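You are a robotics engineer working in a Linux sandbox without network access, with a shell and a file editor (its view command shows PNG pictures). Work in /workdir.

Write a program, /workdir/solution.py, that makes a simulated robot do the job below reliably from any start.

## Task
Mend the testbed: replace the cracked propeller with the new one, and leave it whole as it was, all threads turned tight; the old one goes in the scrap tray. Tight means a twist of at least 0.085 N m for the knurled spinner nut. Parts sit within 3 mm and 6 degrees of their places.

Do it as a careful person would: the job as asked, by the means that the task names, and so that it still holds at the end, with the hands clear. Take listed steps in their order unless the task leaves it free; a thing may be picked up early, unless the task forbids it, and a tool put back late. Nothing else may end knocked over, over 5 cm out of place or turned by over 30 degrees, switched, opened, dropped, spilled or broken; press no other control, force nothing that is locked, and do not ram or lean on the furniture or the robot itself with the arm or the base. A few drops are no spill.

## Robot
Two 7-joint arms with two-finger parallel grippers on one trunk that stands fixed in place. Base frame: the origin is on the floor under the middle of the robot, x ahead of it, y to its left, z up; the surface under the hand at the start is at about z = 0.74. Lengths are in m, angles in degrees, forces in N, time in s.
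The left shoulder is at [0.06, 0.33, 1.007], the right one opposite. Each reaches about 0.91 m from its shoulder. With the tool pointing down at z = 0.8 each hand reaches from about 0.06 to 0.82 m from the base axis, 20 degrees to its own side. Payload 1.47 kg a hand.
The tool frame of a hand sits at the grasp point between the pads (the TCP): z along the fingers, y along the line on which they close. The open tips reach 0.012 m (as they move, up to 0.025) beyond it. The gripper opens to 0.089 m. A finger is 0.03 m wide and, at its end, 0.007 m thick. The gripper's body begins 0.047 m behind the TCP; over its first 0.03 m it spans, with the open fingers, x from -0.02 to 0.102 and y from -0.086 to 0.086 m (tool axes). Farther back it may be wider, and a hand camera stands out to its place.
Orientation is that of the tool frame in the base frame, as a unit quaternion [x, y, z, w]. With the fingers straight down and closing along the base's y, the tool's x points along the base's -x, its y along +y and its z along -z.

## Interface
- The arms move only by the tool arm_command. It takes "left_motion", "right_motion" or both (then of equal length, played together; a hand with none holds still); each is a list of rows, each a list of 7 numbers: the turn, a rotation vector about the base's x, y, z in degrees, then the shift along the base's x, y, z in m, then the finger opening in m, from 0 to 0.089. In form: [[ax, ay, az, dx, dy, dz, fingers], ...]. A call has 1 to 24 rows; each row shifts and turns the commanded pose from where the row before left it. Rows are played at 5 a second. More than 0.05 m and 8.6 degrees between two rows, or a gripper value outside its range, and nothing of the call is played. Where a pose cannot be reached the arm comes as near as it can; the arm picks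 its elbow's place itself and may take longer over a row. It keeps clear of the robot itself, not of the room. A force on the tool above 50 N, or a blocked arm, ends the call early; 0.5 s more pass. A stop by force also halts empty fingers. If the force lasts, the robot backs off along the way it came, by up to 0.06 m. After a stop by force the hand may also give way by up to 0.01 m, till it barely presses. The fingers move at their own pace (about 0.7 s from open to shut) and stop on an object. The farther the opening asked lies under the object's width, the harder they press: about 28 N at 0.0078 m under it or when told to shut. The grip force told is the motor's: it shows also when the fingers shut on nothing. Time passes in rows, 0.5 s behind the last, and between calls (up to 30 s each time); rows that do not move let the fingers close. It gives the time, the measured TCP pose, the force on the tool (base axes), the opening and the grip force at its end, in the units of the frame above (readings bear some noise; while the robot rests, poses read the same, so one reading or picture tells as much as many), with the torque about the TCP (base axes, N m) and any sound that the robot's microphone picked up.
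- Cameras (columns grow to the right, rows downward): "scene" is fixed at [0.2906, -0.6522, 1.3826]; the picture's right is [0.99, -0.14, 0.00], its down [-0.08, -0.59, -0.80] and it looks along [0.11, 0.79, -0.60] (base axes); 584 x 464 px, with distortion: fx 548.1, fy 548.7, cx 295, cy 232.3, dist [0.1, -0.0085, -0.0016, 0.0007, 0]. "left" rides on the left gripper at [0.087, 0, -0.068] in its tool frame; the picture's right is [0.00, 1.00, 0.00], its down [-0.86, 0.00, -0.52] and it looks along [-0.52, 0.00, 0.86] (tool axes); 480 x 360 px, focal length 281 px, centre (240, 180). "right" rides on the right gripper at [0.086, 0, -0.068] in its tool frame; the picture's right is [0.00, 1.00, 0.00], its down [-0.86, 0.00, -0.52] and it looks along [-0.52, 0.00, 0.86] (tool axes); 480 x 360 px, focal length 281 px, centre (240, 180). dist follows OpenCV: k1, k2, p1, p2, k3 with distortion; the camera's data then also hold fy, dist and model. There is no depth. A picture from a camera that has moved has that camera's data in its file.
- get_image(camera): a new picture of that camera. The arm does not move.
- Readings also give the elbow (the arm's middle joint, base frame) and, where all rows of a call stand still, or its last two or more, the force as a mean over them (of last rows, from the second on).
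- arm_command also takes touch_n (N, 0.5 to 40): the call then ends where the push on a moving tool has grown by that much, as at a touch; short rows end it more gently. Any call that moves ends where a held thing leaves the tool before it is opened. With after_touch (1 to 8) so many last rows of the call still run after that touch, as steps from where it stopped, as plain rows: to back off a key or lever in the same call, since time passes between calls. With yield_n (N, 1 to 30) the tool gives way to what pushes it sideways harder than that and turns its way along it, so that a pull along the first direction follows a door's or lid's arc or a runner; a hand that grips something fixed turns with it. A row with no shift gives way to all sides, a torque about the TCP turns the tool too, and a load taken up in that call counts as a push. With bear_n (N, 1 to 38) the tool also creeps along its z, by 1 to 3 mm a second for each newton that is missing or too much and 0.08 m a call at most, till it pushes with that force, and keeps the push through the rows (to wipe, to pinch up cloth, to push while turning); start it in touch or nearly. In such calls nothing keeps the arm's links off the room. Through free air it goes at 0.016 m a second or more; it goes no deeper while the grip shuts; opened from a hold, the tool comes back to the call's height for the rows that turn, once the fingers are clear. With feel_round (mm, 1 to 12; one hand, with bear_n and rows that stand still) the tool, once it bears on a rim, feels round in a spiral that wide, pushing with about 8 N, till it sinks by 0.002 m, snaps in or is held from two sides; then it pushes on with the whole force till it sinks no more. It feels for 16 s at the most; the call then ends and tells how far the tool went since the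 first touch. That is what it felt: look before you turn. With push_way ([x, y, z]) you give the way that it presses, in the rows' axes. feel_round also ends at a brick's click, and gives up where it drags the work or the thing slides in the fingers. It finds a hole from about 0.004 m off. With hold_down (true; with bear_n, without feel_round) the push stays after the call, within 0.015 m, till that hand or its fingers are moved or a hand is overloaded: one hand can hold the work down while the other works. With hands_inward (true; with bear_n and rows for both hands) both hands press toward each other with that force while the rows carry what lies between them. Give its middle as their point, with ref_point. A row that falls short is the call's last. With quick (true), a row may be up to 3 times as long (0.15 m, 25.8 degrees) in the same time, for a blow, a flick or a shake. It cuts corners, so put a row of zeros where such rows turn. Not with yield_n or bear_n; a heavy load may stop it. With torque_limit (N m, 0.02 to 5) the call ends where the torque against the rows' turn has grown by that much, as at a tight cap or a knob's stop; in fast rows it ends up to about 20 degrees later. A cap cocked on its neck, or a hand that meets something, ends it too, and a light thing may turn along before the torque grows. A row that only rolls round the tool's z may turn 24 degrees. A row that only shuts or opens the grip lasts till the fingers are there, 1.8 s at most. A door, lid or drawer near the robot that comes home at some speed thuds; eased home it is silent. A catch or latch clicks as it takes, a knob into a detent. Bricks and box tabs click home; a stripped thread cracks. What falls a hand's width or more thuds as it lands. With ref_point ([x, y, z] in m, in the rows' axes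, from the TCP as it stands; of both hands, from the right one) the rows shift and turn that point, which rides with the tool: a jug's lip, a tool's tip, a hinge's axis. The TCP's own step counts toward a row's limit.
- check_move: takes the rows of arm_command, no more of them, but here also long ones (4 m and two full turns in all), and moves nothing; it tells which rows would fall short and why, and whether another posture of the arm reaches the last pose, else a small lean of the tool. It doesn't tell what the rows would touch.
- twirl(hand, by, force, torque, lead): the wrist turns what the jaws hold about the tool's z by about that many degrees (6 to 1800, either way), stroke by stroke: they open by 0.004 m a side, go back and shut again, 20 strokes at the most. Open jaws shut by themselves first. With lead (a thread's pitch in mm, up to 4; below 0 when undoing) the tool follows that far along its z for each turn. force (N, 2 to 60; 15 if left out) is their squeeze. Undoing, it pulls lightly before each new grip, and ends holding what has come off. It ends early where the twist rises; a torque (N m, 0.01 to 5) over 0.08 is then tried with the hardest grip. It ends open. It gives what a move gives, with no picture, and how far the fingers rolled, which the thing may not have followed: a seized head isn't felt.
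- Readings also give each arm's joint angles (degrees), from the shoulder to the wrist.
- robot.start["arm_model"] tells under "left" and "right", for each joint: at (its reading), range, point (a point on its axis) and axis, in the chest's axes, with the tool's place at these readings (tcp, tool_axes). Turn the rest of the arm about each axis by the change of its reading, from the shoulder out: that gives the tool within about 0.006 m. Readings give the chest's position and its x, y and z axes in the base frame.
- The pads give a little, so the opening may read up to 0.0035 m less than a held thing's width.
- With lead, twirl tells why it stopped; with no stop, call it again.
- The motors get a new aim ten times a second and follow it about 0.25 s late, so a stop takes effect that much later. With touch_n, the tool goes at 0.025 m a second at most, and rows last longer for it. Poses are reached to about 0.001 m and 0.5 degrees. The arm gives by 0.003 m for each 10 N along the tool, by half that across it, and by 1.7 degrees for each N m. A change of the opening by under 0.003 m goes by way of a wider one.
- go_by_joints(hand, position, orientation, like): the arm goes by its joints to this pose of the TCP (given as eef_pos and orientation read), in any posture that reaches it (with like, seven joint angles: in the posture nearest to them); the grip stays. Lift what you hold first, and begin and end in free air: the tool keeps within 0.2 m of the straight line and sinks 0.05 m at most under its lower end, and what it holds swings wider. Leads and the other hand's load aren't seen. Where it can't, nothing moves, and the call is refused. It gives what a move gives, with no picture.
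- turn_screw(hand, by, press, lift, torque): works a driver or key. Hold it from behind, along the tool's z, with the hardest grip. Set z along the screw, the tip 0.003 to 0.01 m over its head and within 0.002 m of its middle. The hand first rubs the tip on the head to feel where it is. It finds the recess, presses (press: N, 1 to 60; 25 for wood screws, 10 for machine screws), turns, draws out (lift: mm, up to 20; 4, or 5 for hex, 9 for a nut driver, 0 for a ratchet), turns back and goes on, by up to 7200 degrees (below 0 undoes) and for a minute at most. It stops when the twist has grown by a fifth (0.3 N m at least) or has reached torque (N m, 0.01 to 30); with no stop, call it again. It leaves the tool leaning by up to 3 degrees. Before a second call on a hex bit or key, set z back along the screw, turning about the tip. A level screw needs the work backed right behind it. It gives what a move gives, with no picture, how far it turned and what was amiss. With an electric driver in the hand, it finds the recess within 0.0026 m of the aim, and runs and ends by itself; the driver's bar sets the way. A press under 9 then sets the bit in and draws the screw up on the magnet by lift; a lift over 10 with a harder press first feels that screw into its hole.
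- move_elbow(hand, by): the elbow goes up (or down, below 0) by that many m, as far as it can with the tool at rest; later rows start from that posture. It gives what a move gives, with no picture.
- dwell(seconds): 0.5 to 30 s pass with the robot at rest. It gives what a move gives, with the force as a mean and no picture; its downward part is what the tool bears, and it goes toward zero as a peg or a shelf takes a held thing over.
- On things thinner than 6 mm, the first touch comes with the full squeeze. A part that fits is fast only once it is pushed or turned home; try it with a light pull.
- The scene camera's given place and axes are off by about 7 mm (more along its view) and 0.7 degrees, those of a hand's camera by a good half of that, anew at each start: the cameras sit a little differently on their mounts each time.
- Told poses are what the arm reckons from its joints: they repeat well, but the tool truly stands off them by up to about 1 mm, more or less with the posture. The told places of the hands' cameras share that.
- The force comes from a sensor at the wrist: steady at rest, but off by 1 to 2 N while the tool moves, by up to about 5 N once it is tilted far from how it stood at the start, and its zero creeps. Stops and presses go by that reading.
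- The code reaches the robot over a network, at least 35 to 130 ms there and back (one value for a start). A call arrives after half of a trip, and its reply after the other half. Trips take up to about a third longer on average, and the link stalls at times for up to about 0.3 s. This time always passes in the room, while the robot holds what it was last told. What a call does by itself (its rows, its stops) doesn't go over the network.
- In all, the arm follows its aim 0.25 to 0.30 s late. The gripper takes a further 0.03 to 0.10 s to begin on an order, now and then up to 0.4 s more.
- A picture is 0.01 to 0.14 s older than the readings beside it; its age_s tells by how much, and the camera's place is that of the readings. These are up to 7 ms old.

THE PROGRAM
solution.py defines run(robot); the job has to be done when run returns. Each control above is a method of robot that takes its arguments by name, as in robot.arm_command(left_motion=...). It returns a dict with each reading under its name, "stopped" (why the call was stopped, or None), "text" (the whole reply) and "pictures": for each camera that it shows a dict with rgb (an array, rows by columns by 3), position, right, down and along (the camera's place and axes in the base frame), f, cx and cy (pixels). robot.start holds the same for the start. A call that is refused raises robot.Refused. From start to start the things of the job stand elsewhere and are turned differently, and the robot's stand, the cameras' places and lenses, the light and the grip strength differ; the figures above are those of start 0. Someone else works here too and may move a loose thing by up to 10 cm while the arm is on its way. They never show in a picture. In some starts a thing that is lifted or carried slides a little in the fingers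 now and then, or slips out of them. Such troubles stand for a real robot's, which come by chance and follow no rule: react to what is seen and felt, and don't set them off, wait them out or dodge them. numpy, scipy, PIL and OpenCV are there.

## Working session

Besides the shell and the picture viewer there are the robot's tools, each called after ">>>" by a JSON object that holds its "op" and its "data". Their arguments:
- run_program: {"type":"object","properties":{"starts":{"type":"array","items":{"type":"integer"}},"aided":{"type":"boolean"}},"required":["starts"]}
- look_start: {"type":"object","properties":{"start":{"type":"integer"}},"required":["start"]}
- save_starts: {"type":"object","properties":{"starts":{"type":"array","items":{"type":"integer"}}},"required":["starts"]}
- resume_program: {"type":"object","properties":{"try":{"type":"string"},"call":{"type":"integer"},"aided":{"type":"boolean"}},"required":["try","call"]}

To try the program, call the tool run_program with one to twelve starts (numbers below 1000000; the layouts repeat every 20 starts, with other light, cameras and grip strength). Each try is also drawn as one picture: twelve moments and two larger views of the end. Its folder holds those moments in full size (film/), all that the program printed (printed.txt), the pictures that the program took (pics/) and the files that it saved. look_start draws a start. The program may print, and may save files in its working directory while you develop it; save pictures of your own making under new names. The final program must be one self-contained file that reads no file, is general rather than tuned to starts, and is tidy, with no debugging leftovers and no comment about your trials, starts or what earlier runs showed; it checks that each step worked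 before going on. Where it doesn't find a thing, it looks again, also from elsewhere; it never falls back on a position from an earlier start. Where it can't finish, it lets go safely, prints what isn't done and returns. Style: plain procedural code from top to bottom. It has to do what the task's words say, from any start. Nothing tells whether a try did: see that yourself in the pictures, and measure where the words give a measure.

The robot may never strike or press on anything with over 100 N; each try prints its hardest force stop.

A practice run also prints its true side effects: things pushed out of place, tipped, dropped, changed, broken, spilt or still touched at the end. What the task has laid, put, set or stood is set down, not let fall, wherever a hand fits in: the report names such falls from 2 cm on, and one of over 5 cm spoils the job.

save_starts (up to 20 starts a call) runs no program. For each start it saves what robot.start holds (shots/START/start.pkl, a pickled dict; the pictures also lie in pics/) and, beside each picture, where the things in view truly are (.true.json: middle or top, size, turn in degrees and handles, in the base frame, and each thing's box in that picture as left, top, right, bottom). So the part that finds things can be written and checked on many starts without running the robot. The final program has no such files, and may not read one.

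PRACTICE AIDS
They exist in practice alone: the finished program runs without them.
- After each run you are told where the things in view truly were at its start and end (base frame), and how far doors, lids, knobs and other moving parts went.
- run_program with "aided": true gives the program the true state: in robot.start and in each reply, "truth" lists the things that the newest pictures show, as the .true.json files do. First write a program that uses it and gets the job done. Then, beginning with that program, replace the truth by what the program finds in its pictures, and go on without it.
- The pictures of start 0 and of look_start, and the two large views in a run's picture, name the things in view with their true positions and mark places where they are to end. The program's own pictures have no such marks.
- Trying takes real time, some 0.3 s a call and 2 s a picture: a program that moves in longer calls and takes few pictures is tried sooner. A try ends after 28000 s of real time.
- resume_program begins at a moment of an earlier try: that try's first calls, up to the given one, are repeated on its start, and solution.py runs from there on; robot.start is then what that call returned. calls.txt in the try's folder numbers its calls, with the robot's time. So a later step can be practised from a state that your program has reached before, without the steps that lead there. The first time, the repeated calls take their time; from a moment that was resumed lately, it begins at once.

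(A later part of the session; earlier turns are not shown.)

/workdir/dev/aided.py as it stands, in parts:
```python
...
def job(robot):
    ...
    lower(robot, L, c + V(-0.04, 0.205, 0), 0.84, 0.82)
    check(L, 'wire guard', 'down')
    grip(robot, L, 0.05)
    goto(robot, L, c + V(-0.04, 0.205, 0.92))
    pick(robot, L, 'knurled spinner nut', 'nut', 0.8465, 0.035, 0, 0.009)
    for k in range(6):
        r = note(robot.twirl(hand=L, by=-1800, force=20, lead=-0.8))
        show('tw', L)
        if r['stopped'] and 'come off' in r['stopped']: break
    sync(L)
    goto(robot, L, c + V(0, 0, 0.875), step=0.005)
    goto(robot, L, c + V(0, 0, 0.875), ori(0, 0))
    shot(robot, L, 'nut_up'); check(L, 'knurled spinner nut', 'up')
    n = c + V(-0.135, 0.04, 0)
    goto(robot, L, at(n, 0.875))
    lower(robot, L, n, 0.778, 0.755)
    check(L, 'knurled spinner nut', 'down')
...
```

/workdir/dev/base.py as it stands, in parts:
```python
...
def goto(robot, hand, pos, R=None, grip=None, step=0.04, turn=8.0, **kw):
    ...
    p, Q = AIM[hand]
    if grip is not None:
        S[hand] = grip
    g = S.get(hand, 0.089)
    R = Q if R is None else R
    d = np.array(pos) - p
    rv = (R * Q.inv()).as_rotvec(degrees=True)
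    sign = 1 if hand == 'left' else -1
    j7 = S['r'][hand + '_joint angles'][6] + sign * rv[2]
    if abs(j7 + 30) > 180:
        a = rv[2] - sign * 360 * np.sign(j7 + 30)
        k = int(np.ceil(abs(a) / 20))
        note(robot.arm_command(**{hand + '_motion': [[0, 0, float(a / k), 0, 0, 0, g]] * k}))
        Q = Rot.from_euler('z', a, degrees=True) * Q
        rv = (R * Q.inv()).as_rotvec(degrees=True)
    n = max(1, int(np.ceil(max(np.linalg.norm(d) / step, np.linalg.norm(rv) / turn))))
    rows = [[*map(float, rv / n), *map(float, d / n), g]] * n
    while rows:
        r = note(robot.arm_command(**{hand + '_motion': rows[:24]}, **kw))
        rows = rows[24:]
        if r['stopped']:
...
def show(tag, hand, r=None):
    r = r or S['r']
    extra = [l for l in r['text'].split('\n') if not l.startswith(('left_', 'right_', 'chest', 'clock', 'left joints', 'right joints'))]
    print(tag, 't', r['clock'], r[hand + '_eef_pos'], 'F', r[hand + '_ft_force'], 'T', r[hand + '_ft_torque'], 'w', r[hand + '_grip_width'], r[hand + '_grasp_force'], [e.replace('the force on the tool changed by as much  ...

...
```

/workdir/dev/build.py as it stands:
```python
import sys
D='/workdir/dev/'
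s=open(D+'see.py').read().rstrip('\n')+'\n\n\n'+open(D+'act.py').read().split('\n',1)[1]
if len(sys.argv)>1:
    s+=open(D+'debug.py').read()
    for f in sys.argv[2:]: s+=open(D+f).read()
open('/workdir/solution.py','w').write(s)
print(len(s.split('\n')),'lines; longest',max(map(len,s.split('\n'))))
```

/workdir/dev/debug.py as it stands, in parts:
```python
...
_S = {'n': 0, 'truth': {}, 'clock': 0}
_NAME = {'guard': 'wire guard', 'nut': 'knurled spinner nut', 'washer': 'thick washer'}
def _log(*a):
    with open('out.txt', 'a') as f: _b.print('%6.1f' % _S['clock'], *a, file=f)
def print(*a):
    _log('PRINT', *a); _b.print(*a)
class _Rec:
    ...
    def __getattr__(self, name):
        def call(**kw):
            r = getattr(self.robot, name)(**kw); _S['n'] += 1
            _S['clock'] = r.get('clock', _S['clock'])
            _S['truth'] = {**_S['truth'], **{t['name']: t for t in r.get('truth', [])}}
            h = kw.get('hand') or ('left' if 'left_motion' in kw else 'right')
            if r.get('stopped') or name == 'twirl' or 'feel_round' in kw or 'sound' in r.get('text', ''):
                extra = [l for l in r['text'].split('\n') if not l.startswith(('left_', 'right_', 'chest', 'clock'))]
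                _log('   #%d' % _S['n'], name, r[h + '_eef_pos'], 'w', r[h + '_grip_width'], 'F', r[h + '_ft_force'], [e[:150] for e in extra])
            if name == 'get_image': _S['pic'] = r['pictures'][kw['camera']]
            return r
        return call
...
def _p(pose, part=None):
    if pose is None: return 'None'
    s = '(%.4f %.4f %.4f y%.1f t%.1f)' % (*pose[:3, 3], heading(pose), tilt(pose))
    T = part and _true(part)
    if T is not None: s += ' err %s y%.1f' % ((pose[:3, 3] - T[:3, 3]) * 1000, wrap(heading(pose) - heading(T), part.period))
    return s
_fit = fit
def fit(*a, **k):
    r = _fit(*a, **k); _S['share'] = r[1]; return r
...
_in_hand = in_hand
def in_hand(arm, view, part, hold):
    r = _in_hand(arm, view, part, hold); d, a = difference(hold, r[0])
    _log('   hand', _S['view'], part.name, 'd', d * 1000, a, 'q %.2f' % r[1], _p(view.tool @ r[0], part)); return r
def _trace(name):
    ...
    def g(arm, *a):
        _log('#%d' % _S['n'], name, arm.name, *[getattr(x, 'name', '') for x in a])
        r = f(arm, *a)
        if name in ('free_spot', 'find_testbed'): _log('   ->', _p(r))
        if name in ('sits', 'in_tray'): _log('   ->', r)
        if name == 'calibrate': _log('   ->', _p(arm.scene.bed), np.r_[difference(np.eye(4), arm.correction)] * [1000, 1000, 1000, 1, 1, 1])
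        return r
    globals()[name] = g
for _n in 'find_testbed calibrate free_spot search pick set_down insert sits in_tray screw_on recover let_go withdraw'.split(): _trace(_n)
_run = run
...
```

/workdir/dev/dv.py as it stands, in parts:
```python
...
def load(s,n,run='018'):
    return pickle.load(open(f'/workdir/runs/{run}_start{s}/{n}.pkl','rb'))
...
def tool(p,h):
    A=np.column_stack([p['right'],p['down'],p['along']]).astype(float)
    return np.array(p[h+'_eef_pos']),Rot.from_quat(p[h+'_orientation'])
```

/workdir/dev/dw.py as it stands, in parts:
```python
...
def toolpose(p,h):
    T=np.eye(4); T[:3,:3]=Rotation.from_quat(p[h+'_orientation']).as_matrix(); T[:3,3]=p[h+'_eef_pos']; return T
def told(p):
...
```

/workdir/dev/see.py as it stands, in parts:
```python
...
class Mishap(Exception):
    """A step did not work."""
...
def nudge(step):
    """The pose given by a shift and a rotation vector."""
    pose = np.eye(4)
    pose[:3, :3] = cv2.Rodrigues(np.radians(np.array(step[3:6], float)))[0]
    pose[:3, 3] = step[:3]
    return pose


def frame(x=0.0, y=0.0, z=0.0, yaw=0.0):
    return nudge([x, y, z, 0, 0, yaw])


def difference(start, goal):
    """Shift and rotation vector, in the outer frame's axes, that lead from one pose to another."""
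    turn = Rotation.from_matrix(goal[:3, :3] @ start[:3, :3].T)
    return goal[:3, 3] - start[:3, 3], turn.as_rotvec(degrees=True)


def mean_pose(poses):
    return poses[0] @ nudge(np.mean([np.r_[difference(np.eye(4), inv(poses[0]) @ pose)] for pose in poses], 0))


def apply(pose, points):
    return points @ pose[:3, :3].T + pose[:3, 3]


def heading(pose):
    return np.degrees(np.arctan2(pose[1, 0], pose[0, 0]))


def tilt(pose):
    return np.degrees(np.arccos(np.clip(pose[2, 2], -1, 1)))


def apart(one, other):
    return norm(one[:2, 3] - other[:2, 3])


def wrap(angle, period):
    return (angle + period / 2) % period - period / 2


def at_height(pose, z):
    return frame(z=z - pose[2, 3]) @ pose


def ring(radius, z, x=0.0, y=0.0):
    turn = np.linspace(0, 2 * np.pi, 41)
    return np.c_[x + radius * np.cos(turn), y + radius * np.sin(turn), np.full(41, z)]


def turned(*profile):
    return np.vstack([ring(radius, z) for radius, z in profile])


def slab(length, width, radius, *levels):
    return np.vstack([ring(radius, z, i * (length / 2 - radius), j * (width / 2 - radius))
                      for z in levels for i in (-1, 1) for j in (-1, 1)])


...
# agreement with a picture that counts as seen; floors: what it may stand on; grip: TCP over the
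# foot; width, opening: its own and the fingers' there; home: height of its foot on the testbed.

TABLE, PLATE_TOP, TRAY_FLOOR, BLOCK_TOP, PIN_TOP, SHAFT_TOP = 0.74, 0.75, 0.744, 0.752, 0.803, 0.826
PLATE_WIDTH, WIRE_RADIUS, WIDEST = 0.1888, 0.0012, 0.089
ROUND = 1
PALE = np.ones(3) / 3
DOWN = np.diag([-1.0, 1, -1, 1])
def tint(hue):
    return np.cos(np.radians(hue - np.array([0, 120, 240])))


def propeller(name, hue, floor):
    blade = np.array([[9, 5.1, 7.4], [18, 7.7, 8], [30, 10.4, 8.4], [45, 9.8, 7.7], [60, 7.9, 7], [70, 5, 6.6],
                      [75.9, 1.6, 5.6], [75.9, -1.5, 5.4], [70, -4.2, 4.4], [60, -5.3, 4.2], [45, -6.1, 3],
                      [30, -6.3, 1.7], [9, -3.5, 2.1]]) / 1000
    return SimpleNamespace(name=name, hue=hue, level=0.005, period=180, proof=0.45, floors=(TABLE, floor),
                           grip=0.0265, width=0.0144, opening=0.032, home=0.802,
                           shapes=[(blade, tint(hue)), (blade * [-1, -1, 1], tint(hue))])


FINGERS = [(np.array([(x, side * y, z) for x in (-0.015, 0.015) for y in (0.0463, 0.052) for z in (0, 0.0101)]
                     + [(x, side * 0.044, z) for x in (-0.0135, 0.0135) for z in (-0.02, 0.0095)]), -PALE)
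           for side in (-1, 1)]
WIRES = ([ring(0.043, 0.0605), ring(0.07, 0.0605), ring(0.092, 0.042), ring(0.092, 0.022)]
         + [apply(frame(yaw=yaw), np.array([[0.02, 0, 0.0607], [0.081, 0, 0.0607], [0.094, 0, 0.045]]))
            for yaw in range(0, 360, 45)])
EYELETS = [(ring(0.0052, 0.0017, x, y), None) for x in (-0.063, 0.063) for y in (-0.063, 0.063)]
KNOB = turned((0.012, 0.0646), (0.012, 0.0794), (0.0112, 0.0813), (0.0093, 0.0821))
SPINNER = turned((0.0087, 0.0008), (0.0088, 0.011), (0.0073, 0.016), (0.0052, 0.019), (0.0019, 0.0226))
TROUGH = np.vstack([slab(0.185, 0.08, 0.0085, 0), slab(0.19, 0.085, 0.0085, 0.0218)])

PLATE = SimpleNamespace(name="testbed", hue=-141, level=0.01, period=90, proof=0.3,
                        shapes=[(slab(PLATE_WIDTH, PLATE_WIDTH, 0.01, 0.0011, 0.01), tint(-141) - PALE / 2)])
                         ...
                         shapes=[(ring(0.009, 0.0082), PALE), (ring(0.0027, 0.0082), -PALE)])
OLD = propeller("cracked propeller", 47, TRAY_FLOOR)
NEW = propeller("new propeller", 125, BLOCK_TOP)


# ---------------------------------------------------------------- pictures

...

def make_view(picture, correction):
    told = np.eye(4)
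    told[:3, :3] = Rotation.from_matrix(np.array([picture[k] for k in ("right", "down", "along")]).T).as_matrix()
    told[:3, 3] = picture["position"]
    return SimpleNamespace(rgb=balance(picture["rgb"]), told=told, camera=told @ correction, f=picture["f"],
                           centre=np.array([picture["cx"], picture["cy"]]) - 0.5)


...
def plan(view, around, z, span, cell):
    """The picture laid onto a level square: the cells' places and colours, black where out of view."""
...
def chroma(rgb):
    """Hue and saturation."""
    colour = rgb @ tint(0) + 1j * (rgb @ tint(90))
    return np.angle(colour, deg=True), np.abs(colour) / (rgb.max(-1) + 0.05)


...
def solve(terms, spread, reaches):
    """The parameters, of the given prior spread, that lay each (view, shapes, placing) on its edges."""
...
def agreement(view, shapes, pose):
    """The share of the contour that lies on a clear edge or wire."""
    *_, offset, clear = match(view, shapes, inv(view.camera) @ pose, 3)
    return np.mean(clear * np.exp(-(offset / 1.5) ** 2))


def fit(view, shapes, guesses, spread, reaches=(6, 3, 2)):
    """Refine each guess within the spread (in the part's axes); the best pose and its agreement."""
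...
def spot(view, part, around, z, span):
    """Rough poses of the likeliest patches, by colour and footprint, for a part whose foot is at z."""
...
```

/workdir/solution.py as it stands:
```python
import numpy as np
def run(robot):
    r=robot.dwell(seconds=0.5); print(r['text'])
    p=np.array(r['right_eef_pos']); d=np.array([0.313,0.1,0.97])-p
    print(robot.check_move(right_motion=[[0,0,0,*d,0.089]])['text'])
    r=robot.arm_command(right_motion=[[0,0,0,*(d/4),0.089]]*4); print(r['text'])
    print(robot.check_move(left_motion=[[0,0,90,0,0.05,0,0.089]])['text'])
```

View /tmp/m1.png

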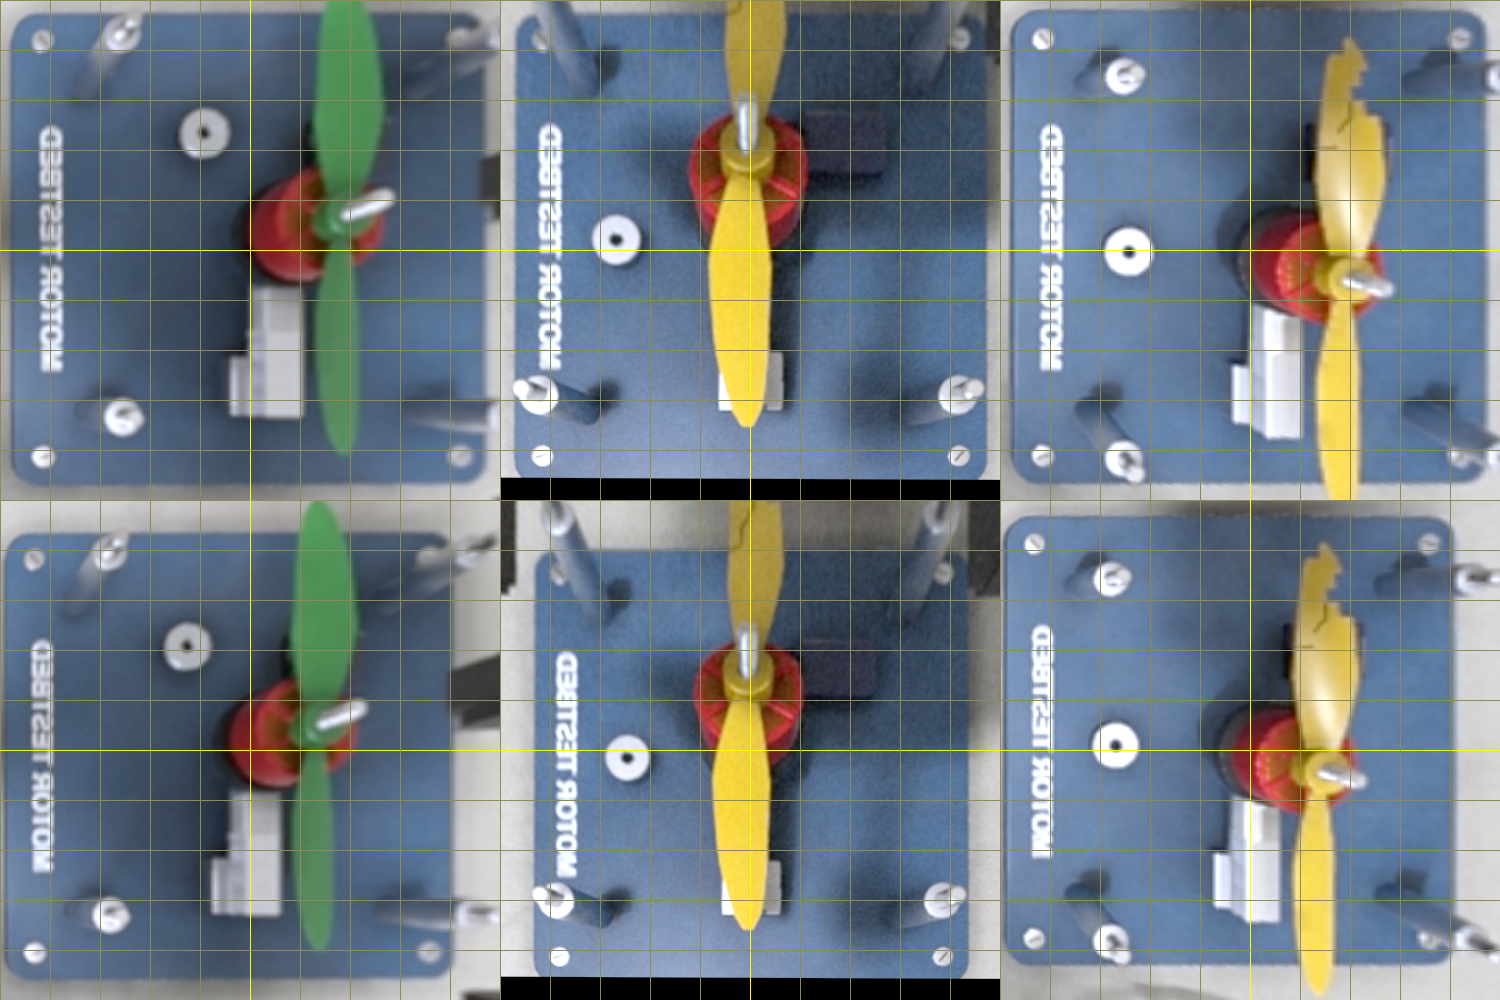

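```bash
cd /workdir/dev; cp act.py act_v1.py; python3 - <<'E'
s=open('see.py').read()
def rep(a,b,n=1):
    global s
    assert s.count(a)==n,(a,s.count(a)); s=s.replace(a,b)
rep('''def turned(*profile):''','''def rim(length, width, z, x=0.0, y=0.0):
    circle = np.c_[np.cos(np.arange(0, 2 * np.pi, 0.03)), np.sin(np.arange(0, 2 * np.pi, 0.03))]
    square = circle / np.abs(circle).max(1, keepdims=True)
    return np.c_[square * [length / 2, width / 2] + [x, y], np.full(len(square), z)]


def turned(*profile):''')
rep('''# foot; width, opening: its own and the fingers' there; home: height of its foot on the testbed.
''','''# foot; width, opening: its own and the fingers' there; home: height of its foot on the testbed;
# bulk: points that the hand must keep clear of; toppled: its pose when it lies on its side.
''')
rep('''                           grip=0.0265, width=0.0144, opening=0.032, home=0.802,
                           shapes=[(blade, tint(hue)), (blade * [-1, -1, 1], tint(hue))])
''','''                           grip=0.0265, width=0.0144, opening=0.032, home=0.802, bulk=rim(0.152, 0.02, 0.009),
                           shapes=[(blade, tint(hue)), (blade * [-1, -1, 1], tint(hue))])
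''')
a=s.index("PLATE = SimpleNamespace"); b=s.index("OLD = propeller")
s=s[:a]+'''FIXTURES = np.vstack([rim(PLATE_WIDTH, PLATE_WIDTH, 0.01), ring(0.018, 0.06), ring(0.003, 0.086),
                      rim(0.024, 0.052, 0.035, 0, 0.042), rim(0.03, 0.026, 0.02, 0.035, -0.032)]
                     + [ring(0.006, 0.063, x, y) for x in (-0.063, 0.063) for y in (-0.063, 0.063)])
CAGE = np.vstack(WIRES + [KNOB] + [wire for wire, _ in EYELETS])

PLATE = SimpleNamespace(name="testbed", hue=-141, level=0.01, period=90, proof=0.3,
                        shapes=[(slab(PLATE_WIDTH, PLATE_WIDTH, 0.01, 0.0011, 0.01), tint(-141) - PALE / 2)])
TRAY = SimpleNamespace(name="scrap tray", hue=0, level=0.02, period=180, proof=0.4, floors=(TABLE,),
                       bulk=rim(0.19, 0.085, 0.022), shapes=[(TROUGH, tint(0))])
GUARD = SimpleNamespace(name="guard", hue=18, level=0.073, period=90, proof=0.3, floors=(TABLE,),
                        grip=0.089, width=0.024, opening=0.05, home=0.792, bulk=CAGE,
                        shapes=[(KNOB, tint(18))] + [(wire, None) for wire in WIRES] + EYELETS)
NUT = SimpleNamespace(name="nut", hue=-97, level=0.009, period=ROUND, proof=0.42, floors=(TABLE,),
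                      grip=0.0275, width=0.0175, opening=0.034, home=0.819, bulk=SPINNER,
                      toppled=nudge([0.014, 0, 0.0088, 0, -90, 0]), shapes=[(SPINNER, tint(-97))])
WASHER = SimpleNamespace(name="washer", hue=None, level=0.0082, period=ROUND, proof=0.6, floors=(TABLE,),
                         grip=0.027, width=0.018, opening=0.032, home=0.811, bulk=ring(0.009, 0.0082),
                         toppled=nudge([0.011, 0, 0.009, 0, -90, 0]),
                         shapes=[(ring(0.009, 0.0082), PALE), (ring(0.0027, 0.0082), -PALE)])
'''+s[b:]
rep('''NEW = propeller("new propeller", 125, BLOCK_TOP)
''','''NEW = propeller("new propeller", 125, BLOCK_TOP)
LOOSE = (TRAY, GUARD, NUT, WASHER, OLD, NEW)
''')
open('see.py','w').write(s)
E
cat > act.py <<'E'
from see import *
# ---------------------------------------------------------------- moving
# An arm keeps its commanded pose (aim), the part that it holds and that part's pose in the tool's
# frame (hold). Both arms share the scene: the testbed's pose (bed) and where each part was last seen.
# A hand works with its camera looking outward, a quarter turn to its own side, where the wrist is free.

CRUISE, CARRY = 0.92, 0.843


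def make_arm(robot, scene, name, side):
    arm = SimpleNamespace(robot=robot, scene=scene, name=name, side=side, reading=robot.start, opening=WIDEST,
                          held=None, hold=None, mark=None, mount=None, correction=np.eye(4), tries=0)
    arm.aim = measured(arm)
    return arm


def measured(arm):
    pose = frame(*arm.reading[arm.name + "_eef_pos"])
    pose[:3, :3] = Rotation.from_quat(arm.reading[arm.name + "_orientation"]).as_matrix()
    return pose


def call(arm, control, **arguments):
    """Use one of the robot's controls; why it stopped early, if it did."""
    arm.reading = getattr(arm.robot, control)(**arguments)
    return arm.reading["stopped"] or ""


def row(arm, shift, turn):
    return [float(value) for value in (*turn, *shift, arm.opening)]


def play(arm, shift, turn, count, **options):
    """Spread a shift and a turn over so many rows."""
    rows = [row(arm, np.divide(shift, count), np.divide(turn, count))] * count
    for done in range(0, count, 24):
        stop = call(arm, "arm_command", **{arm.name + "_motion": rows[done:done + 24]}, **options)
        if stop:
            return stop
    return ""


def grip(arm, opening):
    arm.opening = opening
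    play(arm, np.zeros(3), np.zeros(3), 1)


def gripping(arm, part):
    return abs(arm.reading[arm.name + "_grip_width"] - part.width) < 0.003


def unwind(arm, goal):
    """Roll the long way round where the short way would run the wrist into its stop."""
    roll = difference(arm.aim, goal)[1][2]
    wrist = arm.reading[arm.name + "_joint angles"][6] + arm.side * roll
    if abs(roll) > 20 and abs(wrist) > 180:
        roll -= arm.side * 360 * np.sign(wrist)
        if play(arm, np.zeros(3), [0, 0, roll], int(abs(roll) / 20) + 1):
            raise Mishap("the wrist was stopped")
        arm.aim = arm.aim @ frame(yaw=-roll)


def move(arm, goal, pace=0.04, touch=None):
    """Go straight to a pose; with touch (N), stop at a contact and tell whether there was one."""
    unwind(arm, goal)
    shift, turn = difference(arm.aim, goal)
    count = int(max(norm(shift) / (min(pace, 0.012) if arm.held else pace), norm(turn) / 8)) + 1
    stop = play(arm, shift, turn, count, **({"touch_n": touch} if touch else {}))
    left, skew = difference(measured(arm), goal)
    if arm.held and not gripping(arm, arm.held):
        raise Mishap(f"the {arm.held.name} has slipped out")
    if touch and "as much as was asked" in stop:
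        arm.aim = frame(*-shift * (left @ shift) / max(shift @ shift, 1e-9)) @ goal
        return True
    if stop or norm(left) > 0.004 or norm(skew) > 2.5:
        arm.aim = measured(arm)
        raise Mishap(f"the {arm.name} hand did not get there: {stop or 'out of reach'}")
    arm.aim = goal
    return False


def ease(arm, goal, touch=8):
    """Go slowly along a way that ought to be free."""
    if move(arm, goal, pace=0.005, touch=touch):
        raise Mishap(f"the {arm.name} hand met something on its way")


def plumb(tool):
    """The tool's pose, swung about its closing line till it points down."""
    return frame(*tool[:3, 3], heading(tool @ frame(yaw=90)) - 90) @ DOWN


def travel(arm, goal):
    """Rise clear of the work if the way is long, go across, and come down with care."""
    shift, turn = difference(arm.aim, goal)
    far = norm(shift[:2]) > 0.01 or norm(turn) > 10
    clear = CARRY + arm.held.grip if arm.held else CRUISE
    if far and arm.aim[2, 3] < clear - 0.002:
        move(arm, at_height(arm.aim, clear), pace=0.015)
    above = at_height(goal, max(goal[2, 3], min(arm.aim[2, 3], CRUISE + 0.02)))
    if far and max(tilt(arm.aim @ DOWN), tilt(goal @ DOWN)) > 30:
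        move(arm, plumb(arm.aim))
        move(arm, plumb(above))
    move(arm, above)
    if above[2, 3] > goal[2, 3]:
        ease(arm, goal)


def outward(arm, place, z, back=0.0):
    """The tool's pose at a height over a place, drawn back so that the camera sees more of it."""
    return frame(*place[:2, 3], z, 90 * arm.side) @ frame(x=-back) @ DOWN


def withdraw(arm):
    travel(arm, frame(0.28, arm.side * 0.48, 1.08, arm.side * 140) @ DOWN)


def clearance(arm, part, tool):
    """How near fingers and hand, in this pose, come to the testbed and to the other things."""
    places = arm.scene.places
    points = [apply(places[other.name], other.bulk) for other in LOOSE if other is not part and other.name in places]
    x, y, z = apply(inv(tool), np.vstack(points + [apply(arm.scene.bed, FIXTURES)])).T
    fingers = np.max([abs(x) - 0.015, abs(y) - part.opening / 2 - 0.02 + z / 2, z - 0.025], 0)
    body = np.max([-0.03 - x, x - 0.102, abs(y) - 0.086, z + 0.047], 0)
    return np.minimum(fingers, body).min()


# ---------------------------------------------------------------- looking

def look(arm):
    """A picture of the hand's camera at rest."""
    call(arm, "dwell", seconds=0.5)
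    view = make_view(arm.robot.get_image(camera=arm.name)["pictures"][arm.name], arm.correction)
    if arm.mount is None:
        view.tool = measured(arm)
    else:
        view.tool = view.told @ inv(arm.mount)
        arm.aim = mean_pose([arm.aim, view.tool])
    return view


def find_testbed(arm):
    """The testbed's rough pose, from where the hand stands or else from along the table."""
    for station in (arm.aim, frame(0.35, 0.2, 1.1) @ DOWN, frame(0.35, 0.0, 1.1) @ DOWN):
        move(arm, station)
        view = look(arm)
        guesses = spot(view, PLATE, station, TABLE, 0.4)
        if guesses:
            pose, share = fit(view, PLATE.shapes, guesses, [0.01, 0.01, 0.01, 0, 0, 5], (12, 8, 4, 2))
            if share > 0.4:
                return frame(*pose[:2, 3], TABLE, wrap(heading(pose), 90))
    raise Mishap("the testbed was not found")


def calibrate(arm):
    """Find how the hand's camera truly sits, from the open fingers and the testbed's plate."""
    arm.opening, bed, views = WIDEST, arm.scene.bed, []
    for back, z in ((0.04, 1.0), (0.03, 0.97), (0.025, 0.94)):
        travel(arm, outward(arm, bed, z, back))
        views.append(look(arm))
    mount = mean_pose([inv(view.tool) @ view.told for view in views])

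    def fingers(start):
        return [(view, FINGERS, lambda step: inv(mount @ start @ nudge(step))) for view in views]

    def plate(view):
        return view, PLATE.shapes, lambda step: inv(view.told @ rough @ nudge(step)) @ bed @ frame(*step[6:])

    rough = nudge(solve(fingers(np.eye(4)), [0.005, 0.005, 0.008, 0, 0, 0], (20, 20, 12, 6, 3)))
    views[0].camera = views[0].told @ rough
    bed, _ = fit(views[0], PLATE.shapes, [bed], [0.01, 0.01, 0, 0, 0, 5], (12, 8, 4))
    step = solve(fingers(rough) + [plate(view) for view in views],
                 [0.003] * 3 + [0.4] * 3 + [0.005, 0.005, 0.0002, 2], (6, 4, 3, 2, 2))
    correction, bed = rough @ nudge(step), bed @ frame(*step[6:])
    views[0].camera = views[0].told @ correction
    if min(agreement(views[0], PLATE.shapes, bed), agreement(views[0], FINGERS, views[0].told @ inv(mount))) < 0.2:
        raise Mishap(f"the {arm.name} camera could not be calibrated")
    arm.mount, arm.correction, arm.scene.bed = mount, correction, at_height(bed, TABLE)


def find_axis(arm, view):
    """Place the testbed anew, as the arm's error changes with its posture."""
    pose, share = fit(view, PLATE.shapes, [arm.scene.bed], [0.002, 0.002, 0.0002, 0, 0, 0.3], (4, 2, 2))
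    if share > PLATE.proof:
        arm.scene.bed = at_height(pose, TABLE)


def seat(arm, part):
    """Where a part belongs on the testbed."""
    return at_height(arm.scene.bed, part.home) @ frame(yaw=arm.scene.blades if part in (OLD, NEW) else 90)


def sits(arm, part, pose):
    error = inv(seat(arm, part)) @ pose
    return norm(error[:3, 3]) < 0.003 and tilt(error) < 4 and abs(wrap(heading(error), part.period)) < 4


def mounted(arm, pose):
    return apart(pose, arm.scene.bed) < 0.015 and pose[2, 3] > PLATE_TOP + 0.02


def lying(pose):
    return tilt(pose) > 45


def floors(arm, part, pose):
    """The heights at which a part may stand in this place."""
    offset = np.abs((inv(arm.scene.bed) @ pose)[:2, 3]).max()
    if offset > PLATE_WIDTH / 2:
        return part.floors
    return () if part is TRAY else (part.home,) if offset < 0.015 else (PLATE_TOP,)


def refine_small(arm, view, part, guess):
    """The pose near a guess that suits a round part best: on the shaft, on its foot or on its side."""
    if mounted(arm, guess):
        heights = [frame(z=lift) @ seat(arm, part) for lift in (0, 0.004, 0.008, 0.012)]
        pose, share = fit(view, part.shapes, heights, [0.0002, 0.0002, 0.003, 0, 0, 0])
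        return seat(arm, part) if sits(arm, part, pose) else pose, share
    if lying(guess):
        guess = guess @ frame(z=part.level) @ frame(x=-part.toppled[2, 3]) @ nudge([0, 0, 0, 0, 90, 0])
    pose, share = fit(view, part.shapes, [guess], [0.003, 0.003, 0, 0, 0, 0])
    middle = frame(x=part.level - part.toppled[0, 3]) @ part.toppled
    shapes = [(apply(middle, corners), weight) for corners, weight in part.shapes]
    fallen, fallen_share = fit(view, shapes, [guess @ frame(yaw=yaw) for yaw in range(0, 360, 30)],
                               [0.003, 0.003, 0, 0, 0, 15])
    return (fallen @ middle, fallen_share) if fallen_share > share + 0.05 else (pose, share)


def refine_large(view, part, guess):
    if part is GUARD:
        knob, _ = fit(view, part.shapes[:1], [guess], [0.005, 0.005, 0, 0, 0, 0])
        guess = max((knob @ frame(yaw=yaw) for yaw in range(45)), key=lambda pose: agreement(view, part.shapes, pose))
    pose, share = fit(view, part.shapes, [guess], [0.003, 0.003, 0.0005, 0.5, 0.5, 3])
    if part is GUARD:
        pose = max((pose, pose @ frame(yaw=45)), key=lambda pose: agreement(view, EYELETS, pose))
    return pose, share


def find(arm, view, part, around, span):
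    """The pose of a part that lies free near the given one, or None if it is not seen."""
    def refine(guess):
        return refine_small(arm, view, part, guess) if part.period == ROUND else refine_large(view, part, guess)

    if apart(view.tool, arm.scene.bed) < 0.03:
        find_axis(arm, view)
    pose, share = refine(around)
    if part.period != ROUND or share < part.proof:
        heights = part.floors + (() if part is TRAY else (PLATE_TOP, part.home))
        others = [refine(guess) for z in heights for guess in spot(view, part, around, z, span)
                  if z in floors(arm, part, guess)]
        pose, share = max([(pose, share)] + others, key=lambda found: found[1])
    return pose if share >= part.proof else None


def approach(arm, part, pose):
    """The level pose at a part's foot, turned the way that the hand had best take it."""
    def turned_by(swing):
        return frame(*pose[:3, 3], arm.side * swing)

    def merit(swing):
        room = clearance(arm, part, turned_by(swing) @ frame(z=part.grip) @ DOWN)
        return min(room, 0.008) - 2e-5 * abs(swing - 30 - (60 + 70 * arm.tries) % 180)

    if part.period != ROUND:
        return turned_by(np.clip(60 + wrap(arm.side * heading(pose) - 60, part.period), -12, 135))
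    if lying(pose):
        return pose @ inv(part.toppled)
    return turned_by(90 if mounted(arm, pose) else max(range(15, 271, 15), key=merit))


def search(arm, part):
    """Look over the table from one station after another."""
    for back, aside, swing in ((0.08, 0.08, 90), (0.08, -0.12, 90), (0.14, 0.02, 20), (0.14, 0.18, 20),
                               (0.08, -0.02, 200), (0.08, -0.3, 90)):
        station = arm.scene.bed @ frame(-back, arm.side * aside, 0.22, arm.side * swing)
        try:
            travel(arm, station @ DOWN)
        except Mishap:
            if arm.held and not gripping(arm, arm.held):
                raise
        pose = find(arm, look(arm), part, at_height(station, TABLE), 0.3)
        if pose is not None:
            return pose
    raise Mishap(f"the {part.name} was not found")


def locate(arm, part):
    """Hover over a part till it is seen where it was seen before; its pose."""
    places = arm.scene.places
    hover = frame(x=-0.03, z=0.16) if part is TRAY else frame(z=part.grip + 0.035)
    for _ in range(5):
        last = places.pop(part.name) if part.name in places else search(arm, part)
        travel(arm, approach(arm, part, last) @ hover @ DOWN)
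        pose = find(arm, look(arm), part, last, 0.12)
        if pose is not None:
            places[part.name] = pose
            shift, turn = difference(arm.aim, approach(arm, part, pose) @ hover @ DOWN)
            if norm(shift) < 0.009 and norm(turn) < 20:
                return pose
    raise Mishap(f"the {part.name} could not be made out")


def in_hand(view, part, hold):
    """A part's pose in the tool's frame, allowing for a slide from the given one, and its agreement."""
    if part.period == ROUND:
        slides, spread = [frame(z=z) for z in (0, -0.004, 0.004)], [0, 0, 0.003, 0, 0, 0]
    else:
        steps = np.diag([0.005, 0, 0.005, 0, 5, 5])[[0, 2, 4, 5]]
        slides = [frame(z=0.012) @ nudge(step) @ frame(z=-0.012) for step in (np.zeros(6), *steps, *-steps)]
        spread = [0.003, 0.001, 0.003, 0.5, 3, 3]
    pose, share = fit(view, part.shapes, [view.tool @ slide @ hold for slide in slides], spread, (8, 5, 3, 2))
    return inv(view.tool) @ pose, share


def check_hold(arm, view):
    """Follow a slide of the held part; a small round one shows only that it slid, not how."""
    hold, share = in_hand(view, arm.held, arm.hold)
    if arm.held.period == ROUND:
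        if abs(hold[2, 3] - arm.mark[2, 3]) > 0.002:
            raise Mishap(f"the {arm.held.name} has slid in the fingers")
    elif share < arm.held.proof:
        raise Mishap(f"the {arm.held.name} is not seen in the fingers")
    else:
        arm.hold = hold


def free_spot(arm, wish, radius):
    """The place nearest to the wished one where the table is bare within the radius."""
    for higher in (0, 0.05):
        travel(arm, outward(arm, wish, TABLE + 0.06 + 2 * radius + higher, radius / 2 + higher))
        places, rgb = plan(look(arm), wish, TABLE, radius + 0.08, 0.002)
        shade = np.log(cv2.GaussianBlur(rgb.mean(2), (0, 0), 0.8) + 0.02)
        bare = (chroma(cv2.blur(rgb, (3, 3)))[1] < 0.2) & (shade > -1.2) & (norm(np.gradient(shade), axis=0) < 0.07)
        room = cv2.distanceTransform(np.pad(bare, 1).astype(np.uint8), cv2.DIST_L2, 5)[1:-1, 1:-1] * 0.002
        spots = places[room >= radius]
        if len(spots):
            return frame(*spots[norm(spots - wish[:3, 3], axis=1).argmin()], 90 * arm.side)
    raise Mishap("there is no free room on the table")


# ---------------------------------------------------------------- handling

SQUEEZE, PITCH, TIGHT, LEAN = 0.01, 0.8, 0.15, 23


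def twirl(arm, by, **options):
    arm.opening = NUT.opening
    stop = call(arm, "twirl", hand=arm.name, by=by, force=20, lead=PITCH * float(np.sign(by)), **options)
    arm.aim = measured(arm)
    return stop


def unscrew(arm):
    """Undo the nut between the fingers till it comes off in them."""
    height = arm.aim[2, 3]
    for _ in range(6):
        stop = twirl(arm, -1800)
        if "come off" in stop:
            arm.opening = NUT.width - SQUEEZE
            return
        if stop:
            raise Mishap(f"undoing the nut stopped: {stop}")
        height = min(height + 0.002, SHAFT_TOP - 0.002 + NUT.grip)
        ease(arm, at_height(arm.aim, height))
    raise Mishap("the nut does not come off")


def grasp(arm, part):
    """Take a part from wherever it lies and lift it clear."""
    arm.opening = part.opening
    pose = locate(arm, part)
    level = approach(arm, part, pose)
    goal = level @ frame(z=part.grip) @ DOWN
    hold = inv(goal) @ pose
    if not lying(pose):
        hold = hold @ frame(yaw=part.period * round((heading(level) - heading(pose)) / part.period))
    move(arm, at_height(goal, arm.aim[2, 3]))
    if move(arm, goal, pace=0.004, touch=4):
        move(arm, frame(z=0.002) @ arm.aim)
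    arm.mark, share = in_hand(look(arm), part, hold)
    if (arm.aim[2, 3] > goal[2, 3] + 0.007 or norm(arm.mark[:3, 3] - hold[:3, 3]) > 0.004
            or (part.period != ROUND and share < part.proof)):
        raise Mishap(f"the {part.name} is not between the fingers")
    grip(arm, part.width - SQUEEZE)
    if not gripping(arm, part):
        grip(arm, part.opening)
        raise Mishap(f"the fingers missed the {part.name}")
    if part is NUT and mounted(arm, pose):
        unscrew(arm)
    arm.held, arm.hold = part, hold
    del arm.scene.places[part.name]
    ease(arm, frame(z=0.026 if mounted(arm, pose) else 0.015) @ arm.aim, touch=15)


def foot(arm):
    return (arm.aim @ arm.hold)[2, 3]


def release(arm, place):
    part, arm.held = arm.held, None
    arm.scene.places[part.name] = place
    grip(arm, part.opening)


def set_down(arm, place):
    """Lower the held part till it stands in that place, and let go."""
    travel(arm, frame(z=0.03) @ place @ inv(arm.hold))
    if arm.held.period != ROUND:
        check_hold(arm, look(arm))
    travel(arm, frame(z=0.012) @ place @ inv(arm.hold))
    touched = move(arm, frame(z=-0.012) @ place @ inv(arm.hold), pace=0.0015, touch=3)
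    if not touched or foot(arm) > place[2, 3] + 0.009:
        raise Mishap(f"the {arm.held.name} did not come to rest")
    release(arm, frame(*place[:3, 3], heading(place)))


def leaning(arm, place):
    """For a part held on its side: a pose from which it falls onto its foot, and which the hand can reach."""
    def merit(pose):
        return min(clearance(arm, arm.held, pose @ inv(arm.hold)), 0.01) - 1e-5 * abs(wrap(heading(pose) - 110, 360))

    poses = [place @ frame(yaw=yaw) @ nudge([0, 0, 0, 0, -LEAN, 0]) for yaw in range(0, 360, 20)]
    for pose in sorted(poses, key=merit, reverse=True)[:10]:
        goal = pose @ inv(arm.hold)
        above = at_height(goal, arm.aim[2, 3])
        move(arm, plumb(above))
        rows = [row(arm, *difference(arm.aim, above)), row(arm, *difference(above, goal))]
        if "every row is in reach" in arm.robot.check_move(**{arm.name + "_motion": rows})["text"]:
            return pose
    raise Mishap(f"the {arm.held.name} cannot be stood up")


def park(arm):
    """Stand the held nut or washer on the table before the testbed."""
    place = free_spot(arm, arm.scene.bed @ frame(-0.145, 0.05), 0.037)
    set_down(arm, leaning(arm, place) if lying(DOWN @ arm.hold) else place)


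def pick(arm, part):
    """Get a part into the hand upright."""
    for _ in range(3):
        if arm.held is not part:
            grasp(arm, part)
        if not lying(DOWN @ arm.hold):
            return
        park(arm)
    raise Mishap(f"the {part.name} does not stand")


def take_off(arm, part):
    """Take a part off the testbed and stand it on the table."""
    pick(arm, part)
    if part is GUARD:
        set_down(arm, arm.scene.rests[part.name])
    else:
        park(arm)
    if mounted(arm, locate(arm, part)):
        raise Mishap(f"the {part.name} is still on the testbed")


def scrap(arm):
    """Lay the cracked propeller in the tray."""
    pick(arm, OLD)
    arm.scene.rests[OLD.name] = at_height(approach(arm, TRAY, locate(arm, TRAY)), TRAY_FLOOR)
    set_down(arm, arm.scene.rests[OLD.name])
    pose = locate(arm, OLD)
    corners = apply(inv(locate(arm, TRAY)) @ pose, np.vstack([corners for corners, _ in OLD.shapes]))
    if (np.abs(corners).max(0) > TROUGH.max(0)).any():
        raise Mishap("the cracked propeller does not lie in the tray")


def sight(arm):
    view = look(arm)
    find_axis(arm, view)
    check_hold(arm, view)


def insert(arm, part):
    """Bring a part over the shaft or the pins, line it up by sight and lower it till it bears."""
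    pick(arm, part)
    for z in (CARRY, (PIN_TOP if part is GUARD else SHAFT_TOP) + 0.005):
        travel(arm, at_height(seat(arm, part), z) @ inv(arm.hold))
        sight(arm)
    travel(arm, at_height(seat(arm, part), z) @ inv(arm.hold))
    move(arm, frame(z=-0.008) @ seat(arm, part) @ inv(arm.hold), pace=0.0015, touch=3)
    if foot(arm) > part.home + 0.002:
        stop = play(arm, np.zeros(3), np.zeros(3), 2, bear_n=5, feel_round=4)
        arm.aim = measured(arm)
        if not gripping(arm, part) or foot(arm) > part.home + (0.008 if "it sank" in stop else 0.003):
            raise Mishap(f"the {part.name} does not go on")
    if part is GUARD:
        sight(arm)
        if not sits(arm, part, arm.aim @ arm.hold):
            raise Mishap("the guard has missed its pins")


def put_on(arm, part):
    insert(arm, part)
    release(arm, seat(arm, part))
    if not sits(arm, part, locate(arm, part)):
        raise Mishap(f"the {part.name} does not sit right")


def screw_on(arm):
    """Start the nut on its thread, take it anew and turn it tight, with the fingertips over the washer."""
    insert(arm, NUT)
    arm.held, arm.scene.places[NUT.name] = None, arm.aim @ arm.hold
    twirl(arm, 360)
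    if not mounted(arm, locate(arm, NUT)):
        raise Mishap("the nut did not stay on the shaft")
    goal = frame(z=0.002) @ seat(arm, NUT) @ frame(z=NUT.grip) @ DOWN
    travel(arm, goal)
    for _ in range(5):
        stop = twirl(arm, 1800, torque=TIGHT)
        if stop:
            break
        ease(arm, at_height(arm.aim, goal[2, 3]))
    if not sits(arm, NUT, locate(arm, NUT)) or "rose to the torque" not in stop:
        raise Mishap("the nut is not down and tight")


# ---------------------------------------------------------------- the job

def recover(arm):
    """After a mishap get clear of the work, and park a small part so as to grip it anew."""
    call(arm, "dwell", seconds=2)
    arm.aim, part = measured(arm), arm.held
    if part and not gripping(arm, part):
        arm.held = None
    if not arm.held:
        grip(arm, max(arm.opening, part.opening if part else NUT.opening))
    if arm.aim[2, 3] < CRUISE:
        move(arm, frame(z=0.025) @ arm.aim, pace=0.005, touch=15)
    if arm.held and part.period == ROUND:
        park(arm)


def attempt(step, arm, *arguments):
    """Do a step, and do it again after a mishap."""
    for arm.tries in range(6):
        try:
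            if arm.tries:
                recover(arm)
            return step(arm, *arguments)
        except (Mishap, arm.robot.Refused) as mishap:
            print(f"Mishap: {mishap}")
    raise Mishap("a step failed again and again")


def let_go(arm):
    """Put down what the hand still holds, and take the hand away."""
    recover(arm)
    if arm.held:
        place = arm.scene.rests[arm.held.name]
        travel(arm, frame(z=0.04) @ place @ inv(arm.hold))
        move(arm, frame(z=-0.03) @ place @ inv(arm.hold), pace=0.0015, touch=3)
        release(arm, place)
    withdraw(arm)


def run(robot):
    scene = SimpleNamespace(bed=None, blades=-90, places={}, rests={})
    left, right = make_arm(robot, scene, "left", 1), make_arm(robot, scene, "right", -1)
    to_do = ["take off guard, nut and washer", "lay the cracked propeller in the tray",
             "fit the new propeller, the washer and the nut", "fit the guard"]
    try:
        attempt(withdraw, right)
        scene.bed = attempt(find_testbed, left)
        attempt(calibrate, left)
        scene.places = {part.name: seat(left, part) for part in (GUARD, NUT, WASHER, OLD)}
        scene.rests[GUARD.name] = attempt(free_spot, left, scene.bed @ frame(-0.04, 0.205), 0.098)
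        attempt(take_off, left, GUARD)
        scene.blades = wrap(heading(inv(scene.bed) @ attempt(locate, left, OLD)) + 90, 180) - 90
        attempt(take_off, left, NUT)
        attempt(take_off, left, WASHER)
        attempt(withdraw, left)
        to_do.pop(0)

        attempt(calibrate, right)
        scene.rests[NEW.name] = approach(right, NEW, attempt(locate, right, NEW))
        scene.rests[OLD.name] = approach(right, TRAY, attempt(locate, right, TRAY))
        attempt(scrap, right)
        to_do.pop(0)

        for tries in range(3):
            if tries:
                attempt(take_off, left, NUT)
                attempt(take_off, left, WASHER)
                attempt(withdraw, left)
            attempt(put_on, right, NEW)
            attempt(withdraw, right)
            attempt(put_on, left, WASHER)
            attempt(screw_on, left)
            if sits(left, NEW, attempt(locate, left, NEW)):
                break
        else:
            raise Mishap("the new propeller does not stay in line")
        to_do.pop(0)

        attempt(put_on, left, GUARD)
        to_do = ["take the hand away"]
        attempt(withdraw, left)
        print("The testbed is mended.")
    except Mishap as mishap:
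        print(f"Stopped: {mishap}. Not done: {'; '.join(to_do)}.")
        for arm in (left, right):
            try:
                let_go(arm)
            except (Mishap, robot.Refused) as trouble:
                print(f"The {arm.name} hand is not clear: {trouble}")
E
python3 - <<'E'
s=open('debug.py').read()
s=s.replace("""def in_hand(arm, view, part, hold):
    r = _in_hand(arm, view, part, hold)""","""def in_hand(view, part, hold):
    r = _in_hand(view, part, hold)""")
s=s.replace("sits in_tray screw_on recover let_go withdraw","sits leaning screw_on recover let_go withdraw").replace(" sits leaning"," leaning")
s=s.replace("if name in ('free_spot', 'find_testbed')","if name in ('free_spot', 'find_testbed', 'leaning')")
s=s.replace("search pick set_down","search grasp set_down")
s=s.replace("""            if r.get('stopped') or name == 'twirl' or 'feel_round' in kw or 'sound' in r.get('text', ''):
                extra = [l for l in r['text'].split('\\n') if not l.startswith(('left_', 'right_', 'chest', 'clock'))]
                _log('   #%d' % _S['n'], name, r[h + '_eef_pos'], 'w', r[h + '_grip_width'], 'F', r[h + '_ft_force'], [e[:150] for e in extra])
""","""            extra = [l.replace("the force on the tool changed by as much as was asked; the commanded pose now lies on the row's line, as far along as the tool got", 'touch') for l in r.get('text', '').split('\\n') if l and not l.startswith(('left_', 'right_', 'chest', 'clock', 'left joints', 'right joints'))]
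            if name == 'check_move': _log('   check', extra)
            elif extra and name != 'get_image':
                _log('   #%d' % _S['n'], name, r[h + '_eef_pos'], 'w', r[h + '_grip_width'], 'F', r[h + '_ft_force'], [e[:170] for e in extra], [round(a) for a in r[h + '_joint angles']] if name == 'twirl' else '')
""")
s=s.replace("s += ' err %s y%.1f' % (","s += ' err %s y%.1f' % (").replace("""wrap(heading(pose) - heading(T), part.period))
""","""wrap(heading(pose) - heading(T), part.period))
    t = part and _S['truth'].get(_NAME.get(part.name, part.name))
    if t and t['tilt'] > 3: s += ' TRUE %s y%s t%s' % (t['centre'], t['yaw'], t['tilt'])
""")
open('debug.py','w').write(s)
E
python3 build.py debug
cat > t_lie.py <<'E'
from tw import *
import act
from act import *
def L(run,n):
    d=pickle.load(open(f'/workdir/runs/{run}/{n}.pkl','rb')); v=make_view(d['pic'],d['correction']); v.tool=d['tool']; v.d=d; v.p=d['pic']; return v
def A(v): return SimpleNamespace(scene=SimpleNamespace(bed=v.d['bed'],blades=-90,places={}),side=1,held=None,tries=0)
if __name__=='__main__':
  for run,n in [('019_start4','v068'),('019_start4','v072'),('019_start4','v077'),('019_start4','v086'),('019_start2','v069'),('019_start2','v216'),('019_start0','v193'),('019_start17','v104')]:
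    v=L(run,n); a=A(v); t=time.time(); P=act.find(a,v,NUT,at_height(v.tool@DOWN,TABLE),.3)
    T=v.d['truth']['knurled spinner nut']
    print(n,T['centre'],T['tilt'],'->',(P@frame(z=.011))[:3,3]*1000,P[:3,2],'%.2f'%agreement(v,NUT.shapes,P),'%.1fs'%(time.time()-t), 'approach',heading(approach(a,NUT,P)),approach(a,NUT,P)[:3,3]*1000)
    P2,q=refine_small(a,v,NUT,P); print('     again',(P2@frame(z=.011))[:3,3]*1000,P2[:3,2],q)
E
python3 t_lie.py
```

```text
981 lines; longest 309
v068 [0.263, 0.017, 0.749] 89 -> [262.52  18.21 748.8 ] [-0.14 -0.99  0.  ] 0.90 0.5s approach 81.68307119742713 [262.09  15.24 740.  ]
     again [262.57  18.2  748.8 ] [-0.13 -0.99  0.  ] 0.9027734006692288
v072 [0.263, 0.017, 0.749] 89 -> [262.55  17.55 748.8 ] [-0.16 -0.99  0.  ] 0.84 0.3s approach 80.73801912583991 [262.07  14.59 740.  ]
     again [262.37  17.31 748.8 ] [-0.19 -0.98  0.  ] 0.8312279791492609
v077 [0.263, 0.017, 0.749] 89 -> [262.53  18.45 748.8 ] [-0.11 -0.99  0.  ] 0.92 0.1s approach 83.54182357877492 [262.2   15.47 740.  ]
     again [262.52  18.45 748.8 ] [-0.11 -0.99  0.  ] 0.9197939074114622
v086 [0.263, 0.017, 0.749] 89 -> [262.67  18.19 748.8 ] [-0.15 -0.99  0.  ] 0.91 0.1s approach 81.56670688581899 [262.25  15.22 740.  ]
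     again [262.71  18.22 748.8 ] [-0.13 -0.99  0.  ] 0.912810313625197
v069 [0.322, 0.09, 0.751] 0 -> [322.31  89.16 751.01] [ 0.   -0.02  1.  ] 0.86 0.1s approach 90.0 [322.29  89.34 740.01]
     again [322.32  89.16 751.01] [ 0.   -0.02  1.  ] 0.8635989291543205
v216 [0.336, 0.148, 0.751] 0 -> [336.88 148.04 751.  ] [0. 0. 1.] 0.75 0.5s approach 135.0 [336.88 148.04 740.  ]
     again [336.87 148.03 751.  ] [0. 0. 1.] 0.7501651967307358
v193 [0.323, 0.139, 0.751] 0 -> [323.3 139.3 751. ] [0. 0. 1.] 0.87 0.6s approach 90.0 [323.3 139.3 740. ]
     again [323.32 139.29 751.  ] [0. 0. 1.] 0.8610356676631037
v104 [0.373, 0.189, 0.751] 0 -> [372.43 189.19 751.  ] [0. 0. 1.] 0.70 0.5s approach 90.0 [372.43 189.19 740.  ]
     again [372.43 189.19 751.  ] [0. 0. 1.] 0.7009957996249199
```

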